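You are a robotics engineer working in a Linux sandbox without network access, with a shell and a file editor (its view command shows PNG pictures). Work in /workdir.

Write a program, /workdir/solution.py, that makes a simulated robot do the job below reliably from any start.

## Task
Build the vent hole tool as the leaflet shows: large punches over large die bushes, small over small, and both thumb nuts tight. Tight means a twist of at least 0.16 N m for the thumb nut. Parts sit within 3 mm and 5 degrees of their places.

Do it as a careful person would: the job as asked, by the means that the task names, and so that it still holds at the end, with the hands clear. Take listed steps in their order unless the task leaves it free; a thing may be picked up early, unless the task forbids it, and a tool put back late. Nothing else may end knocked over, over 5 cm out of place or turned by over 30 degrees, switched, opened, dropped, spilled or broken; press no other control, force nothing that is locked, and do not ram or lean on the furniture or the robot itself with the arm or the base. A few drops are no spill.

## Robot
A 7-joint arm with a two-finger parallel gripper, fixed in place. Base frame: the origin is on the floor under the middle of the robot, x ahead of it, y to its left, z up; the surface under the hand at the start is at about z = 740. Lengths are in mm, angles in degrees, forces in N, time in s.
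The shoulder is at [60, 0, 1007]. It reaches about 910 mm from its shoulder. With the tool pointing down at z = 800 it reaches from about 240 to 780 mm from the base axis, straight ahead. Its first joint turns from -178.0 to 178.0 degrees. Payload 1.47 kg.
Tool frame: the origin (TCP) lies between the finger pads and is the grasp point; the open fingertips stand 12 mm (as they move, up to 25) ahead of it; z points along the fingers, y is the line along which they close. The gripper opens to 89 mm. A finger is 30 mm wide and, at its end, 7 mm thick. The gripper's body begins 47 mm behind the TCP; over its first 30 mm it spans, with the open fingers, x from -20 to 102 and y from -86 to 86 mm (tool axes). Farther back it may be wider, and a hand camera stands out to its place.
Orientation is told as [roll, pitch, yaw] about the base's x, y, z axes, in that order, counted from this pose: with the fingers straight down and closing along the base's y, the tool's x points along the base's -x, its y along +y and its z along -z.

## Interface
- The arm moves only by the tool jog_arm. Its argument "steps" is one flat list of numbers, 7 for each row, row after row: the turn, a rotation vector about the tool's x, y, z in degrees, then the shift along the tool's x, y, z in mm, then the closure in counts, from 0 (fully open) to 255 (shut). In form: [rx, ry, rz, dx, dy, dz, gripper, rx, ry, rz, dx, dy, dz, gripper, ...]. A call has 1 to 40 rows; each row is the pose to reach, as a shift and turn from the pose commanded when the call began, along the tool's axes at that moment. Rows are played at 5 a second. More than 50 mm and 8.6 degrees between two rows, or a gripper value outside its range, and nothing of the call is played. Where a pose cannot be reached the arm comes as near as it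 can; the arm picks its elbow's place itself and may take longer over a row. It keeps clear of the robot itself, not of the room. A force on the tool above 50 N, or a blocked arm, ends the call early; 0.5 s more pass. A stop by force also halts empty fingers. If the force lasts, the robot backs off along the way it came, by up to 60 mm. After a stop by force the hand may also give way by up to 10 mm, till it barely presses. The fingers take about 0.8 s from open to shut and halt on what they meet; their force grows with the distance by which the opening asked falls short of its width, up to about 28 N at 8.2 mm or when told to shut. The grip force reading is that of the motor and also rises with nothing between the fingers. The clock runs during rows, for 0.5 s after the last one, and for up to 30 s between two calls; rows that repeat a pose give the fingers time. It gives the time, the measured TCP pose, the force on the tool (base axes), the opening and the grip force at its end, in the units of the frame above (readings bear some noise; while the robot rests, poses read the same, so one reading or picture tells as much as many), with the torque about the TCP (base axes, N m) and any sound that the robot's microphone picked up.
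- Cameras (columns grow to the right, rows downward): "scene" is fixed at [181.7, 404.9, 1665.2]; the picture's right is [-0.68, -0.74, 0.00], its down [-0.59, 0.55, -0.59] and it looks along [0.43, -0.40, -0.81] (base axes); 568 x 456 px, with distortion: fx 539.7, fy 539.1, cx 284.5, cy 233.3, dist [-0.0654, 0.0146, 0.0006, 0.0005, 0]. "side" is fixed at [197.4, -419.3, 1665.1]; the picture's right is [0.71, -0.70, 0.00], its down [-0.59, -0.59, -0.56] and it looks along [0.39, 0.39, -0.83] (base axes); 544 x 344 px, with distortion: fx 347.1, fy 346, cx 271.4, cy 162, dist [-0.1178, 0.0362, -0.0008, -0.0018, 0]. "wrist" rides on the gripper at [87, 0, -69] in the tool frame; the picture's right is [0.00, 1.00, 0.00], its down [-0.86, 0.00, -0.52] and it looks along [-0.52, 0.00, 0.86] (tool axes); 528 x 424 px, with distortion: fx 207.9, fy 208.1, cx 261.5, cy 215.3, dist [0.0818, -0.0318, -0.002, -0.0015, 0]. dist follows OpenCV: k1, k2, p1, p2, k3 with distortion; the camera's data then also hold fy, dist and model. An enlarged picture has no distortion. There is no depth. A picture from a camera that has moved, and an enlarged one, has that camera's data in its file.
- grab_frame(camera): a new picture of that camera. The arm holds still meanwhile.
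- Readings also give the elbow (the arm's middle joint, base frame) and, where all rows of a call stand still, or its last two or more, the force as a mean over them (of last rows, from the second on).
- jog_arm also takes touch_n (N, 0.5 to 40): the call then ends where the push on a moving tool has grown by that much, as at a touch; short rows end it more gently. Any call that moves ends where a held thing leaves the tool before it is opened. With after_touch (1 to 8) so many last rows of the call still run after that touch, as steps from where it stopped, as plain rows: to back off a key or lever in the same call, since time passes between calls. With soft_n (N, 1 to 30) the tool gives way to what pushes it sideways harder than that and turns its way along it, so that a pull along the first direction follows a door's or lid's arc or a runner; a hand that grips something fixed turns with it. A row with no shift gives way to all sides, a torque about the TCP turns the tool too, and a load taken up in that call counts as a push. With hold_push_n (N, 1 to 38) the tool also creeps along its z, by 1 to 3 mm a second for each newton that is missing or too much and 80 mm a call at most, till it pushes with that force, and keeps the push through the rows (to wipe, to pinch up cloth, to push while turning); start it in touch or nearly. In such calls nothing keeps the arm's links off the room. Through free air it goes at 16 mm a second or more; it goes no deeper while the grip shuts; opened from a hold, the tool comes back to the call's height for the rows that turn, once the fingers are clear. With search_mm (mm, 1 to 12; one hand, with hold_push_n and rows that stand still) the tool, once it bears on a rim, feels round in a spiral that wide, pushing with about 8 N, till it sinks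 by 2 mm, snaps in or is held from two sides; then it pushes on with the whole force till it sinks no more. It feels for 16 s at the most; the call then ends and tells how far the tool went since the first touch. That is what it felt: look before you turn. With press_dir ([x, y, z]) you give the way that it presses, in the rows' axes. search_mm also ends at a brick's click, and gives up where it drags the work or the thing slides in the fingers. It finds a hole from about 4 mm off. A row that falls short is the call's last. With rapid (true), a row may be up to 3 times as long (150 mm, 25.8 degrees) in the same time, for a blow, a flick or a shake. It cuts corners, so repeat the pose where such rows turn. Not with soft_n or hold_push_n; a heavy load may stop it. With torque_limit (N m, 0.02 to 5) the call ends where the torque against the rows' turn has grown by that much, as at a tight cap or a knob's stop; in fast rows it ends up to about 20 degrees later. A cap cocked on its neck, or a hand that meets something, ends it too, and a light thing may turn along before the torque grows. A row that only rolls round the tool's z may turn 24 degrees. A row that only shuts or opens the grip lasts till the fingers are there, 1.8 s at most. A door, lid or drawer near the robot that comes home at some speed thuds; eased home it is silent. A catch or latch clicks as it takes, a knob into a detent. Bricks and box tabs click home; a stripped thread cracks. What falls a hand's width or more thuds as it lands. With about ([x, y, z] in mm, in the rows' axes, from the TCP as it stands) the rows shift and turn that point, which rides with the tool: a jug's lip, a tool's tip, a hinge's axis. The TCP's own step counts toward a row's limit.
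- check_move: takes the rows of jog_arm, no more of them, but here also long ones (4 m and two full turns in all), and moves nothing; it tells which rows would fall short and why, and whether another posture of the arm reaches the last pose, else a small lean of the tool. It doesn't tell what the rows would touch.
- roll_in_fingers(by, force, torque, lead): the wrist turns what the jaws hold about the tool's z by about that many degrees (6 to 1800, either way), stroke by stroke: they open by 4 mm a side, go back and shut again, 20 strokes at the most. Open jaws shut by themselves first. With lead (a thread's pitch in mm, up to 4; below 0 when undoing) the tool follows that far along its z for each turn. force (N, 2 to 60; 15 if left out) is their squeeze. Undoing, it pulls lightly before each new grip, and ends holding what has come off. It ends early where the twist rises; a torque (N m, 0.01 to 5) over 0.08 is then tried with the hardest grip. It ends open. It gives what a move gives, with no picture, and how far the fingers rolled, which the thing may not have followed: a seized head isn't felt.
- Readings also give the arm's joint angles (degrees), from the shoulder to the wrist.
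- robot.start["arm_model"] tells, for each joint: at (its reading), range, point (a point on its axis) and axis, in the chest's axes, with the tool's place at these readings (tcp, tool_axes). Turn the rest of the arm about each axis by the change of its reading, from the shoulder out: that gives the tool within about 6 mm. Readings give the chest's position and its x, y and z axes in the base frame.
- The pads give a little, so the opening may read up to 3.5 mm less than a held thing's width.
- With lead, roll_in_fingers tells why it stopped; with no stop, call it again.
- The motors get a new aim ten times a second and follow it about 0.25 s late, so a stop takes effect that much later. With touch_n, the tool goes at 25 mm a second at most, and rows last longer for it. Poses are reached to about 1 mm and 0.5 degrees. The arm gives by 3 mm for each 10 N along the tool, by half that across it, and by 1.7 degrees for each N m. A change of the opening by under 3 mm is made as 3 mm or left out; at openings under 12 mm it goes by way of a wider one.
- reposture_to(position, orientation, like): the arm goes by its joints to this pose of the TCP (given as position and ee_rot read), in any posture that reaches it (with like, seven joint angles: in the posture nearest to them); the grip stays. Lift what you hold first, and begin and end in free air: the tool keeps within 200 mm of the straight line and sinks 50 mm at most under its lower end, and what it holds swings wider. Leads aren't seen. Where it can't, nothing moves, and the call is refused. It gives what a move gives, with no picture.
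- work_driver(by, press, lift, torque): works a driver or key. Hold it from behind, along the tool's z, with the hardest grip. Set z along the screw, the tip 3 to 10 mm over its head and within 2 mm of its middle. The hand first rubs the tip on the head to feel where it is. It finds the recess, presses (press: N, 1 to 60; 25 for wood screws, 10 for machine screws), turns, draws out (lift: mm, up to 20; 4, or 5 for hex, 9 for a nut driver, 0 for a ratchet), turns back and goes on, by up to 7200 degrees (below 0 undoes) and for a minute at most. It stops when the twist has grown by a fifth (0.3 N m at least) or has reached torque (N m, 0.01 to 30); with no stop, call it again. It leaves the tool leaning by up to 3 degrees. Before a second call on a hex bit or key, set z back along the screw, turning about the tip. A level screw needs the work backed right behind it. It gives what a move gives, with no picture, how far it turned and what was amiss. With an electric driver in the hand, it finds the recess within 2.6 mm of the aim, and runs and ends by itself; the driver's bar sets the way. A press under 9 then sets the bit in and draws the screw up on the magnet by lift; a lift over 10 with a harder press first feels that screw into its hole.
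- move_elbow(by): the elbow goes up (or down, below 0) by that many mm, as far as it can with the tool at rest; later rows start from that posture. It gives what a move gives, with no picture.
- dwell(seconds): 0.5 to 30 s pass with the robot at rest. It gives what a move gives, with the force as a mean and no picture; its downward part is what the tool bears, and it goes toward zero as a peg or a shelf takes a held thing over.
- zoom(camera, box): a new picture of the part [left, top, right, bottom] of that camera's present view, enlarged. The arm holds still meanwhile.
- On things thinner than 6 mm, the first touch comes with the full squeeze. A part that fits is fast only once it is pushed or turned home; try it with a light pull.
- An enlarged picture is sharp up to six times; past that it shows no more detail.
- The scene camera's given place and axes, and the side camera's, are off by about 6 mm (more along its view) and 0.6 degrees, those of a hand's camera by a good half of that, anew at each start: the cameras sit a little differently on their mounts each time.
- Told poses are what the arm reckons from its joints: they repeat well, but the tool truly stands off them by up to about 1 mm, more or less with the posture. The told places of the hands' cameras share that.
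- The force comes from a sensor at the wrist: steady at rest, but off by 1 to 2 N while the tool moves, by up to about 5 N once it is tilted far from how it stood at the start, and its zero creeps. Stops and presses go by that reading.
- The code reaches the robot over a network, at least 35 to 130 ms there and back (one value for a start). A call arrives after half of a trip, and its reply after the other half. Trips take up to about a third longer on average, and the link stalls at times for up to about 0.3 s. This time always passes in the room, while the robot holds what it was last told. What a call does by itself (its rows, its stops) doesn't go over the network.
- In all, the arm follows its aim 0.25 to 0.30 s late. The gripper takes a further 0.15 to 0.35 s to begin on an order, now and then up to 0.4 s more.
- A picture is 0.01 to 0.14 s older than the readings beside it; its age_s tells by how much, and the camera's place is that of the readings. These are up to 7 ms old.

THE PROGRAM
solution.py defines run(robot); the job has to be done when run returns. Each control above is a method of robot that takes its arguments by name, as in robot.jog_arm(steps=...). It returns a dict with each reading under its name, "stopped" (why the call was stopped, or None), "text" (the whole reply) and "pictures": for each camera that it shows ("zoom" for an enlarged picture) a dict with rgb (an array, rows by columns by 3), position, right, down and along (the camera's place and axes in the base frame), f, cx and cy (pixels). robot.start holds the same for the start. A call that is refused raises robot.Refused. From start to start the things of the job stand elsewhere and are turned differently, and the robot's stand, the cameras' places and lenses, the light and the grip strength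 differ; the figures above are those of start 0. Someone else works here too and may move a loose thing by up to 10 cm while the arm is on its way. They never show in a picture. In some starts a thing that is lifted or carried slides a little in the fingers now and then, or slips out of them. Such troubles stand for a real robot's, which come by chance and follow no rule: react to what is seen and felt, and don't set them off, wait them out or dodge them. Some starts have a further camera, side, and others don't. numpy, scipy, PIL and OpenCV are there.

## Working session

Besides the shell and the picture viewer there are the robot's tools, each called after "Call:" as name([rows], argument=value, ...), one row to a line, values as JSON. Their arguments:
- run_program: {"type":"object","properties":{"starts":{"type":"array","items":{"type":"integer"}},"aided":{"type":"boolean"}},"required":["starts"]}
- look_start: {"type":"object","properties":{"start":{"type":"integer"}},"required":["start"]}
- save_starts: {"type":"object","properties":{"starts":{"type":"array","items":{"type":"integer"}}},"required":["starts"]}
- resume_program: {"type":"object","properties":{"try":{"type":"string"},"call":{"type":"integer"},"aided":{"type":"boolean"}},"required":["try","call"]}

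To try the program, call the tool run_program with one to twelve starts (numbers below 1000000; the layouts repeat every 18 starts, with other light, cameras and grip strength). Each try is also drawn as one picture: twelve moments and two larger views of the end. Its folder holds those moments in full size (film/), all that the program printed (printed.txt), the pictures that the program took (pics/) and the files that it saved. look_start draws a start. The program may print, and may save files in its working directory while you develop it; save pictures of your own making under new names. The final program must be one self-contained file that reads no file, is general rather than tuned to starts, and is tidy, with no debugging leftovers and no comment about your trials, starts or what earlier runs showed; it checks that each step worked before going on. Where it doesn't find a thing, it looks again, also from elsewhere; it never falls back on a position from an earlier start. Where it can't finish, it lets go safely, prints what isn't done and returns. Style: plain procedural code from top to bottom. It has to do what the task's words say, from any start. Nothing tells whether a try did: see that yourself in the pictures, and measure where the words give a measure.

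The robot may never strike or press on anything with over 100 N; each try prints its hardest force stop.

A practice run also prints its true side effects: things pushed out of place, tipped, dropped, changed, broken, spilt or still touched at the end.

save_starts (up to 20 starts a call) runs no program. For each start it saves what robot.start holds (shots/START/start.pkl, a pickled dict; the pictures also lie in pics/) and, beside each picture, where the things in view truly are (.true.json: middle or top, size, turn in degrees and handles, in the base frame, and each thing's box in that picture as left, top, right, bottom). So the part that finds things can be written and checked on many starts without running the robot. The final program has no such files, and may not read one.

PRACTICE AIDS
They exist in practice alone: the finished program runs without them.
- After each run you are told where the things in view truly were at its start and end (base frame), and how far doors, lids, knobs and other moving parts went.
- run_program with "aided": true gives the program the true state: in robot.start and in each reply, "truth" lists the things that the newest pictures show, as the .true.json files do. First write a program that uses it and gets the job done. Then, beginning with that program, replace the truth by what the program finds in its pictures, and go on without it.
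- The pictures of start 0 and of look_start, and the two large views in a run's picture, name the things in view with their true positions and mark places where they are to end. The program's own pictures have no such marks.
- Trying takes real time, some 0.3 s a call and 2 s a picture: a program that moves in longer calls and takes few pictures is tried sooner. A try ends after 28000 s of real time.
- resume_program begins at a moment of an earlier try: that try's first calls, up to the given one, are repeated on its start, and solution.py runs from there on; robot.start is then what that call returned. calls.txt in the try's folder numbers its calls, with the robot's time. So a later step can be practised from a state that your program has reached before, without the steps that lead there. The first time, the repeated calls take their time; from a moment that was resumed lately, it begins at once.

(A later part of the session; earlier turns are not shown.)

```bash
cd /workdir; for r in runs/024_* runs/025_*; do echo $r; cut -c1-150 $r/dbg.txt | grep -v "oblong\|stock\|seated\|upright\|in hand\|hover\| held\|lined\|STEP" | head -30; done
```

```text
runs/024_start41
 704.4  look small punch 615.5,-165.5,740.0 y308.0 P84 s0.73 -> small punch 615.5,-166.0,740.0 y308.0 P84 s0.71 ['large punch 616.0,-165.5,740.0 y308.
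 710.2  grasp room 6.0 cost 6.4 turn -34 tilt 0 slide 0 z 1.7 False
 714.5  taken gap 18.0 force 27.9 err [ 0.5  -0.14  0.61]
 724.2  set down large punch 661.6,-127.9,740.0 y48.0 P84 s0.00 [0.93 0.59 0.5 ] tilt 0
 731.8  look large punch 661.6,-127.9,740.0 y48.0 P84 s1.00 -> large punch 661.1,-125.9,740.0 y48.0 P84 s0.65 ['large punch 661.1,-125.9,740.0 y48.0 P
 738.5  grasp room 6.0 cost 1.0 turn 58 tilt -34 slide 16 z 1.7 False
 743.2  taken gap 17.7 force 27.7 err [ 0.26 -0.07  0.4 ]
 748.4  SLID [-3.77]
 749.4  SLID [-2.97]
 750.4  SLID [2.98]
 755.0  set down large punch 676.2,-131.0,740.0 y228.0 s0.00 [ 0.52  0.52 -6.2 ] tilt 50
 765.5  look buffer ring 724.9,609.7,740.0 y0.0 s0.40 -> small punch 720.4,608.1,740.0 y0.0 s0.29 ['large die bush 724.6,612.4,740.0 y0.0 s0.15']
 769.4  look large punch 629.5,19.5,740.0 y20.0 P84 s0.51 -> large punch 629.0,19.5,740.0 y20.0 P84 s0.52 ['large punch 629.0,19.5,740.0 y20.0 P84 s0.
 780.0  grasp room 2.8 cost 15.6 turn 132 tilt 0 slide 13 z 1.7 False
 784.6  taken gap 16.5 force 28.1 err [-0.08 -0.52 -0.28]
 794.8  set down large punch 617.5,118.5,740.0 y-78.0 P84 s0.00 [ 1.17 -0.25  0.62] tilt 0
 801.7  look large punch 617.5,118.5,740.0 y-78.0 P84 s1.00 -> small punch 627.5,129.0,740.0 y220.0 P84 s0.76 ['large punch 628.0,128.0,740.0 y220.0 P
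 807.7  grasp room 6.0 cost 6.4 turn 28 tilt 0 slide 0 z 1.7 False
 812.2  taken gap 13.5 force 28.2 err [ 0.27 -0.29 -0.49]
 819.6  set down small punch 613.1,137.9,740.0 y194.0 P84 s0.00 [ 0.68 -0.27  0.1 ] tilt 0
 826.2  look small punch 613.1,137.9,740.0 y194.0 P84 s1.00 -> small punch 613.1,137.4,740.0 y196.0 P84 s0.74 ['buffer ring 605.1,135.9,740.0 y96.0 P9
 832.2  grasp room 1.5 cost 0.0 turn 2 tilt 55 slide -16 z 1.7 False
 836.8  taken gap 13.5 force 27.9 err [ 0.34 -0.31 -0.17]
 845.4  set down small punch 598.5,134.3,740.0 y194.0 s0.00 [ 0.29 -0.5   0.98] tilt -29
 853.0  look small punch 598.5,134.3,740.0 y194.0 s1.00 -> small punch 598.3,133.7,740.0 y194.0 s0.96 ['small die bush 596.3,133.9,740.0 y194.0 s0.28'
 855.9  grasp room 6.0 cost 0.0 turn 0 tilt 0 slide 0 z 32.5 True
 860.2  taken gap 13.5 force 27.7 err [ 0.54 -0.51 -0.23]
 870.7   down 0 [ 0.97 -0.79 30.8 ] [-0.1, 0.3, 0.5]
 872.5   down 1 [ 1.67 -0.69 30.9 ] [-0.4, 0.4, 0.4]
 876.2   down 2 [ 1.47 -1.49 30.6 ] [-0.1, 0.4, -0.1]
runs/025_start45
 856.2 seek buffer ring [' 801.5,407.0,740.0 y96.0 P90 s0.37', ' 386.0,-289.0,740.0 y168.0 P90 s0.39', ' 498.5,-428.5,740.0 y84.0 P90 s0.39', ' 458.0,
 868.4  look buffer ring 801.5,407.0,740.0 y96.0 P90 s0.37 -> buffer ring 804.5,405.5,740.0 y92.0 P90 s0.54 ['large die bush 803.0,398.5,740.0 y176.0 
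 875.6  look buffer ring 386.0,-289.0,740.0 y168.0 P90 s0.39 -> buffer ring 381.0,-288.5,740.0 y176.0 P90 s0.38 ['small die bush 383.0,-286.5,740.0 y8
 879.5  look buffer ring 498.5,-428.5,740.0 y84.0 P90 s0.39 -> buffer ring 512.0,-429.0,740.0 y92.0 P90 s0.42 ['buffer ring 486.5,-429.0,740.0 y88.0 P
 888.1  look buffer ring 458.0,-427.0,740.0 y84.0 P90 s0.38 -> buffer ring 456.0,-428.5,740.0 y88.0 P90 s0.41 ['buffer ring 471.5,-429.0,740.0 y92.0 P
 890.9  look buffer ring 480.5,-428.5,740.0 y84.0 P90 s0.38 -> buffer ring 484.0,-429.0,740.0 y88.0 P90 s0.42 ['small punch 474.0,-428.5,740.0 y352.0 
 905.8 anyhow 60 ['buffer ring 578.3,240.8,773.5 y-2.4 P90 s0.42', 'buffer ring 577.1,268.8,772.4 y175.3 P90 s0.40', 'buffer ring 583.7,290.0,795.2 y1
 930.9  look buffer ring 578.3,240.8,773.5 y-2.4 P90 s0.42 -> buffer ring 576.5,241.7,774.5 y-1.0 P90 s0.36 ['large die bush 584.4,238.3,760.8 y0.7 P9
 960.3  look buffer ring 577.1,268.8,772.4 y175.3 P90 s0.40 -> buffer ring 574.4,264.3,774.1 y178.4 P90 s0.34 ['small die bush 570.3,266.6,773.2 y173.
 987.0 anyhow 60 ['buffer ring 591.4,106.4,745.3 y0.0 P83 s0.65', 'buffer ring 591.2,197.1,745.4 y0.0 P90 s0.52', 'buffer ring 587.8,204.8,762.3 y-1.5
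1011.1  look buffer ring 591.4,106.4,745.3 y0.0 P83 s0.65 -> large die bush 587.8,105.9,748.6 y178.1 P90 s0.43 ['small die bush 585.5,111.5,740.0 y179
1031.6  look buffer ring 591.2,197.1,745.4 y0.0 P90 s0.52 -> buffer ring 587.6,200.3,766.3 y175.4 P74 s0.29 ['large die bush 587.6,192.1,749.3 y179.9 
1061.2 anyhow 60 ['buffer ring 777.8,31.3,765.9 y0.2 P63 s0.72', 'buffer ring 801.1,24.3,770.3 y-0.6 P61 s0.57', 'buffer ring 787.8,3.0,746.6 y-1.4 P6
1075.2  look buffer ring 777.8,31.3,765.9 y0.2 P63 s0.72 -> buffer ring 787.8,39.3,742.7 y0.0 P90 s0.33 ['small die bush 782.1,37.5,743.3 y0.2 P90 s0.
1091.4  look buffer ring 801.1,24.3,770.3 y-0.6 P61 s0.57 -> buffer ring 800.8,25.2,749.5 y179.7 P90 s0.57 ['small die bush 808.3,26.0,760.9 y0.5 P34 
1107.5  look buffer ring 800.8,25.2,749.5 y179.7 P90 s0.57 -> buffer ring 801.6,29.6,745.0 y-0.5 P90 s0.40 ['small die bush 804.5,24.4,749.9 y3.7 P61 
1130.9 seek buffer ring [' 200.0,-292.0,740.0 y0.0 P90 s0.42', ' 200.0,-274.0,740.0 y0.0 P90 s0.39', ' 465.5,-424.0,740.0 y84.0 P90 s0.40', ' 854.0,-4
1147.7  look buffer ring 200.0,-292.0,740.0 y0.0 P90 s0.42 -> buffer ring 189.5,-306.5,740.0 y0.0 P90 s0.28 []
1150.7  look buffer ring 200.0,-274.0,740.0 y0.0 P90 s0.39 -> buffer ring 189.5,-288.5,740.0 y0.0 P90 s0.31 []
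1156.0  look buffer ring 465.5,-424.0,740.0 y84.0 P90 s0.40 -> buffer ring 478.0,-428.0,740.0 y92.0 P90 s0.41 ['buffer ring 460.5,-428.0,740.0 y88.0 P
1161.1  look buffer ring 854.0,-418.0,740.0 y84.0 P90 s0.42 -> buffer ring 841.5,-428.0,740.0 y92.0 P90 s0.43 ['buffer ring 857.0,-427.5,740.0 y92.0 P
1166.8  look buffer ring 386.0,-290.5,740.0 y168.0 P90 s0.41 -> buffer ring 380.5,-288.5,740.0 y176.0 P90 s0.38 ['small die bush 382.0,-286.5,740.0 y8
1188.3 anyhow 60 ['buffer ring 578.1,270.6,775.6 y-0.9 P90 s0.44', 'buffer ring 592.3,256.6,742.4 y-0.1 P79 s0.40', 'buffer ring 582.9,272.1,803.4 y-1
1207.8  look buffer ring 578.1,270.6,775.6 y-0.9 P90 s0.44 -> buffer ring 574.5,264.2,774.6 y178.0 P90 s0.36 ['large die bush 578.2,270.5,789.9 y-180.
1234.8  look buffer ring 592.3,256.6,742.4 y-0.1 P79 s0.40 -> buffer ring 591.2,264.8,740.0 y179.7 P90 s0.25 ['buffer ring 591.2,264.8,740.0 y179.7 P9
1260.4 anyhow 60 ['buffer ring 591.3,106.2,744.5 y-0.9 P90 s0.56', 'buffer ring 591.2,197.3,745.4 y-0.2 P90 s0.53', 'buffer ring 573.2,131.1,806.6 y-1
1280.7  look buffer ring 591.3,106.2,744.5 y-0.9 P90 s0.56 -> small die bush 588.2,103.2,752.3 y179.0 P90 s0.36 ['large die bush 588.4,106.2,747.7 y17
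1302.7  look buffer ring 591.2,197.3,745.4 y-0.2 P90 s0.53 -> buffer ring 590.4,191.9,753.6 y178.9 P90 s0.31 ['large die bush 585.2,192.2,740.0 y178.8
1334.7 anyhow 60 ['buffer ring 779.7,34.3,762.1 y0.4 P65 s0.70', 'buffer ring 785.5,12.4,751.3 y-1.0 P62 s0.60', 'buffer ring 648.4,-6.9,746.1 y179.3 
1348.6  look buffer ring 779.7,34.3,762.1 y0.4 P65 s0.70 -> buffer ring 798.4,29.6,730.0 y179.1 P75 s0.33 ['large die bush 781.8,28.2,740.0 y0.0 P90 s
```

```bash
cd /workdir; wc -l src/*.py; ls runs | tail -20
```

```text
   28 src/10_head.py
   49 src/12_parts.py
   20 src/15_shapes.py
  198 src/20_motion.py
  212 src/30_vision.py
  301 src/35_models.py
  237 src/40_find.py
  216 src/50_world.py
  109 src/60_hand.py
  413 src/70_pick.py
  216 src/80_build.py
 1999 total
017_start7
018_start12
019_start12
020_start3
021_start36
021_start37
021_start38
021_start39
021_start40
021_start41
021_start42
021_start43
021_start44
021_start45
021_start46
021_start47
022_start47
023_start46
024_start41
025_start45
```

```bash
cd /workdir; cat src/10_head.py src/12_parts.py src/15_shapes.py src/20_motion.py
```

```text
"""Builds the vent hole tool of the leaflet with one arm and its wrist camera."""
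from functools import lru_cache

import cv2
import numpy as np
from scipy.optimize import least_squares
from scipy.spatial.transform import Rotation

import pickle, time, traceback  #DBG
np.set_printoptions(precision=2, suppress=True, linewidth=200)  #DBG
def dbg(*a):  #DBG
    with open("dbg.txt", "a") as f: print("%6.1f" % arm.get("reply", {}).get("time", 0), *a, file=f)  #DBG

# Arm and camera. A pose is (point, yaw, tilt): the camera's side of the hand faces along yaw,
# the fingers lean that way by tilt, and the line along which they close stays level.
TABLE = 740.0
SHOULDER = np.array([60.0, 0.0, 1007.0])
FULL_GAP = 88.9
SPARE = 6.0
PAD_HALF = 15.5
SURE = 0.55
MOUNT_AT = np.array([86.9, 0.0, -69.2])
MOUNT_AXES = Rotation.from_euler("zyx", [90, -31.1, 0], degrees=True).as_matrix()
FINGERS_DOWN = np.diag([-1.0, 1.0, -1.0])
UP = np.array([0.0, 0.0, 1.0])

arm = {}
world = {}

# Round parts: outer radius, bore radius, height, chamfer and colour. Punches and nuts are a head on a shank;
# the rubber ring stays round only if the fingers stop at a set opening.
ROUND = {
    "large die bush": dict(r=11.0, bore=6.05, h=22.0, chamfer=1.0, colour="grey"),
    "small die bush": dict(r=8.0, bore=4.05, h=22.0, chamfer=1.0, colour="grey"),
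    "brass spacer": dict(r=11.0, bore=6.4, h=14.0, chamfer=0.5, colour="yellow"),
    "large spring sleeve": dict(r=11.0, bore=6.25, h=22.0, chamfer=1.0, colour="yellow"),
    "small spring sleeve": dict(r=8.0, bore=4.25, h=22.0, chamfer=1.0, colour="red"),
    "large punch": dict(r=9.0, bore=0.0, h=41.0, chamfer=0.5, colour="grey", shank=6.0, head=10.0, point=2.0),
    "small punch": dict(r=7.0, bore=0.0, h=41.0, chamfer=0.5, colour="grey", shank=4.0, head=10.0, point=2.0),
    "buffer ring": dict(r=12.0, bore=6.35, h=8.0, chamfer=0.0, colour="grey", grip=22.0),
    "thumb nut": dict(r=14.5, bore=4.25, h=15.0, chamfer=0.0, colour="yellow", shank=8.0, head=10.5, point=0.0),
}

# Oblong things: length, width, height and holes (place along the length, radius, depth below the top).
POST = 84.0
SEATS = ((-50.0, "small"), (-16.0, "large"), (16.0, "small"), (50.0, "large"))
POST_HOLES = [(-POST, 6.7, 0.0), (POST, 6.7, 0.0)]
POCKETS = [(x, 11.1 if size == "large" else 8.1, 0.0) for x, size in SEATS]
BORES = [(x, 6.1 if size == "large" else 4.1, 3.0) for x, size in SEATS]
OBLONG = {
    "base": dict(l=210.0, w=70.0, h=22.0, holes=POCKETS),
    "rack": dict(l=190.0, w=50.0, h=24.0, holes=[(-69.0, 4.6, 0.0), (-23.0, 6.7, 0.0), (23.0, 4.6, 0.0), (69.0, 6.7, 0.0)]),
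    "punch guide": dict(l=210.0, w=42.0, h=12.0, holes=POST_HOLES + POCKETS + BORES, colour="grey"),
    "striker bar": dict(l=210.0, w=34.0, h=10.0, holes=POST_HOLES, colour="blue"),
}
BARS = ("punch guide", "striker bar")
SHAPES = {**ROUND, **OBLONG}
POST_SHOULDER, POST_TIP = 96.0, 109.0
PITCH, THREAD_TRAVEL, TIGHT = 1.25, 7.0, 0.25
LEAFLET_WIDTH, LEAFLET_SLANT, LEAFLET_LEAN = 420.0, 297.0, np.radians(30.0)

# For each part, above the table: where its foot ends up and where it first meets the work.
# Then how far above its foot the fingertips take it.
HEIGHTS = {
    "die bush": (10.0, 22.0, 14.0),
    "brass spacer": (22.0, POST_TIP, 6.0),
    "punch guide": (36.0, POST_TIP, 2.5),
    "spring sleeve": (45.0, 48.0, 8.0),
    "punch": (36.0, 67.0, 32.5),
    "striker bar": (77.0, POST_TIP, 2.0),
    "buffer ring": (87.0, POST_TIP, 2.0),
    "thumb nut": (95.5, POST_TIP, 3.0),
}


def heights_of(kind):
    return HEIGHTS[kind.replace("large ", "").replace("small ", "")]


def tip_ahead(gap):
    """How far the fingertips stand ahead of the TCP at this opening."""
    return float(np.interp(gap, [0, 21, 32, 42, 55, 68, 89], [24.2, 25.0, 24.8, 24.0, 22.2, 19.2, 12.3]))


def hand_boxes(gap):
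    """The hand as boxes in the tool frame: fingers, links, palm; then the upper body, camera and bracket."""
    tip, half = tip_ahead(gap), gap / 2.0
    boxes = []
    for x, inner, outer, top, bottom in ((15.5, half, half + 7.0, tip - 40, tip),
                                         (9.0, half, half + 13.0, tip - 45, tip - 7),
                                         (14.0, min(half, 0.5 * half + 7.0), half + 19.0, tip - 62, tip - 38),
                                         (8.0, 20.0, half + 36.0, -75.0, tip - 52),
                                         (8.0, 20.0, 56.0 + 0.35 * gap, -90.0, tip - 64)):
        boxes += [([-x, inner, top], [x, outer, bottom]), ([-x, -outer, top], [x, -inner, bottom])]
    boxes += [([-23, -51, -85], [23, 51, -47]), ([-57, -52, -250], [40, 52, -80]),
              ([76, -18, -100], [110, 18, -64]), ([35, -12, -128], [90, 12, -84])]
    return [(np.array(low, float), np.array(high, float)) for low, high in boxes]


# ---------------------------------------------------------------- moving the arm

def wrap(angle):
    return (angle + 180.0) % 360.0 - 180.0


def heading(yaw):
    return np.array([np.cos(np.radians(yaw)), np.sin(np.radians(yaw)), 0.0])


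def bearing(p):
    return np.degrees(np.arctan2(p[1] - SHOULDER[1], p[0] - SHOULDER[0]))


def radius(p):
    return np.hypot(p[0] - SHOULDER[0], p[1] - SHOULDER[1])


def polar(r, angle, z):
    return np.array([SHOULDER[0], SHOULDER[1], z]) + r * heading(angle)


def at_height(p, z):
    return np.array([p[0], p[1], z], float)


def turned_by(degrees):
    return cv2.Rodrigues(np.radians(degrees))[0]


def tool_axes(yaw, tilt=0.0):
    out, c, s = heading(yaw), np.cos(np.radians(tilt)), np.sin(np.radians(tilt))
    return np.column_stack([c * out + s * UP, [out[1], -out[0], 0.0], s * out - c * UP])


def told_pose():
    reply = arm["reply"]
    axes = Rotation.from_euler("xyz", reply["ee_rot"], degrees=True).as_matrix() @ FINGERS_DOWN
    return np.array(reply["position"], float), axes


def yaw_and_tilt(axes):
    yaw = np.degrees(np.arctan2(axes[0, 1], -axes[1, 1]))
    return yaw, np.degrees(np.arctan2(axes[2, 0], -axes[2, 2]))


def wrist_of(p, axes):
    """The middle of the wrist for this tool pose: behind the hand, and set off toward the shoulder."""
    behind = p - 247.0 * axes[:, 2]
    aside = axes[:, :2] @ (axes[:, :2].T @ (SHOULDER - behind))
    return behind + 76.0 * aside / np.linalg.norm(aside)


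def stretch(p, axes):
    """Distance from the shoulder to the wrist; the arm is straight at 648."""
    return np.linalg.norm(wrist_of(p, axes) - SHOULDER)


def forearm_room(p, axes):
    """The room under the wrist and the forearm, which a leaning hand brings low."""
    wrist = wrist_of(p, axes)
    if wrist[2] > TABLE + 190.0:
        return np.inf
    return distance_from(all_things(), np.linspace(wrist, wrist + 0.25 * (SHOULDER - wrist), 5)).min() - 55.0


def reachable(p, yaw, tilt=0.0):
    axes = tool_axes(yaw, tilt)
    behind = p - 247.0 * axes[:, 2]
    return (215.0 < stretch(p, axes) < 643.0 and radius(behind) > 230.0 and abs(wrap(yaw - bearing(behind))) < 165.0
            and forearm_room(p, axes) > 5.0)


def counts(gap):
    return float(np.clip(255.0 * (1.0 - gap / FULL_GAP), 0, 255))


def take_reply(reply):
    """After a call that ends where it will, the aim is known only as well as the arm tells its pose."""
    arm["reply"] = reply
    arm["aim"], arm["exact"] = told_pose(), False
    return reply


def play(robot, poses, **options):
    """Runs through (point, axes) poses. Returns why the robot stopped, or None."""
    for first in range(0, len(poses), 40):
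        chunk = poses[first:first + 40]
        (p0, axes0), exact = arm["aim"], arm["exact"]
        rows = []
        for p, axes in chunk:
            turn = Rotation.from_matrix(axes0.T @ axes).as_rotvec(degrees=True)
            rows += [*turn, *(axes0.T @ (p - p0)), arm["grip"]]
        try:
            reply = take_reply(robot.jog_arm(steps=[round(float(v), 3) for v in rows], **options))
        except robot.Refused:
            dbg("   refused", traceback.format_exc()[-200:])  #DBG
            return "refused"
        stop = reply["stopped"] or ("out of reach" if "out of reach" in reply["text"] else None)
        if stop and "as much as was asked" not in stop: dbg("   stop:", stop, told_pose()[0] - chunk[-1][0], reply["ft_force"], reply["joint angles"])  #DBG
        if "sound" in reply or "heard" in reply["text"]: dbg("   sound:", reply.get("sound"), reply["text"][-150:].replace("\n", " | "))  #DBG
        if stop and "left the tool" in stop:
            arm["lost"] = True
        if stop or "hold_push_n" in options:
            return stop
        arm["aim"], arm["exact"] = chunk[-1], exact
    return None


def aimed_pose():
    return (arm["aim"][0], *yaw_and_tilt(arm["aim"][1]))


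def path(start, goal, step=45.0):
    """Rows along a straight line, eased at both ends; the hand never turns through the wrist's end stop."""
    (p0, yaw0, tilt0), (p, yaw, tilt) = start, goal
    turn = wrap(bearing(p) - bearing(p0)) + wrap(yaw - bearing(p)) - wrap(yaw0 - bearing(p0))
    n = int(np.ceil(max(np.linalg.norm(p - p0) / step, np.hypot(turn, tilt - tilt0) / 7.8, 1)))
    parts = np.ones(n) if n == 1 else np.r_[0.5, np.ones(n - 1), 0.4, 0.1]
    return [(p0 + s * (p - p0), tool_axes(yaw0 + s * turn, tilt0 + s * (tilt - tilt0)))
            for s in np.cumsum(parts) / parts.sum()]


def move(robot, p, yaw, tilt=0.0, step=45.0, **options):
    return play(robot, path(aimed_pose(), (p, yaw, tilt), step), **options)


def reposture(robot, p, yaw, tilt, like):
    """Goes to a pose in free air by the joints, in the posture nearest to like."""
    axes = tool_axes(yaw, tilt)
    angles = Rotation.from_matrix(axes @ FINGERS_DOWN).as_euler("xyz", degrees=True)
    try:
        reply = take_reply(robot.reposture_to(position=[float(v) for v in p], orientation=[float(v) for v in angles],
                                              like=[float(v) for v in like]))
    except robot.Refused:
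        dbg("   refused", traceback.format_exc()[-200:])  #DBG
        return "refused"
    if not reply["stopped"]:
        arm["aim"], arm["exact"] = (np.array(p, float), axes), True
    return reply["stopped"]


def stand_upright(robot, angle):
    """Brings the hand high above the table, with the elbow up and the joints far from their ends."""
    return reposture(robot, polar(500.0, angle, 1065.0), angle, 21.0, [angle, 15.0, 0.0, 105.0, 0.0, 60.0, 0.0])


def hold_still(robot, rows=2, **options):
    return play(robot, [arm["aim"]] * rows, **options)


def set_gap(robot, gap):
    arm["grip"] = counts(gap)
    return hold_still(robot, 1)


def rise_by(robot, height, step=20.0):
    p, yaw, tilt = aimed_pose()
    return move(robot, p + height * UP, yaw, tilt, step)


def lower_to(robot, z, step, **options):
    """Straight down in even steps."""
    p, axes = arm["aim"]
    count = max(int(np.ceil((p[2] - z) / step)), 1)
    stop = play(robot, [(at_height(p, h), axes) for h in np.linspace(p[2], z, count + 1)[1:]], **options)
    if stop and "on the row's line" in stop:
        arm["aim"] = (at_height(p, arm["aim"][0][2]), axes)
    return stop


# ---------------------------------------------------------------- taking pictures

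def take_view(robot, target, zoom):
    """An enlarged wrist picture about a point, with the tool's pose at that moment."""
    p, axes = told_pose()
    lens = arm["lens"]
    height, width = lens["rgb"].shape[:2]
    ray = MOUNT_AXES.T @ (axes.T @ (target - p) - MOUNT_AT)
    xy = ray[:2] / ray[2]
    r2 = min(xy @ xy, 2.0)
    centre = np.array([lens["cx"], lens["cy"]]) + lens["f"] * xy * (1 + lens["dist"][0] * r2 + lens["dist"][1] * r2 * r2)
    half = np.array([width, height]) / (2.0 * zoom)
    centre = np.clip(centre, half, np.array([width, height]) - half)
    box = [int(round(v)) for v in (*(centre - half), *(centre + half))]
    picture = robot.zoom(camera="wrist", box=box)["pictures"]["zoom"]
    view = {"rgb": picture["rgb"], "f": picture["f"], "centre": np.array([picture["cx"], picture["cy"]]),
            "tool": (p, axes), "gap": arm["reply"]["finger_gap"]}
    with open("log.pkl", "ab") as f: pickle.dump(dict(view, rgb=cv2.imencode(".png", view["rgb"])[1], time=arm["reply"]["time"], joints=arm["reply"]["joint angles"], tag=arm.get("tag"), target=np.array(target), held=arm.get("held")), f)  #DBG
    return view


def pose_to_view(target, yaw, tilt, distance):
    """The TCP's place from which the wrist camera looks straight at a point."""
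    axes = tool_axes(yaw, tilt)
    return target - axes @ (MOUNT_AT + distance * MOUNT_AXES[:, 2])
```

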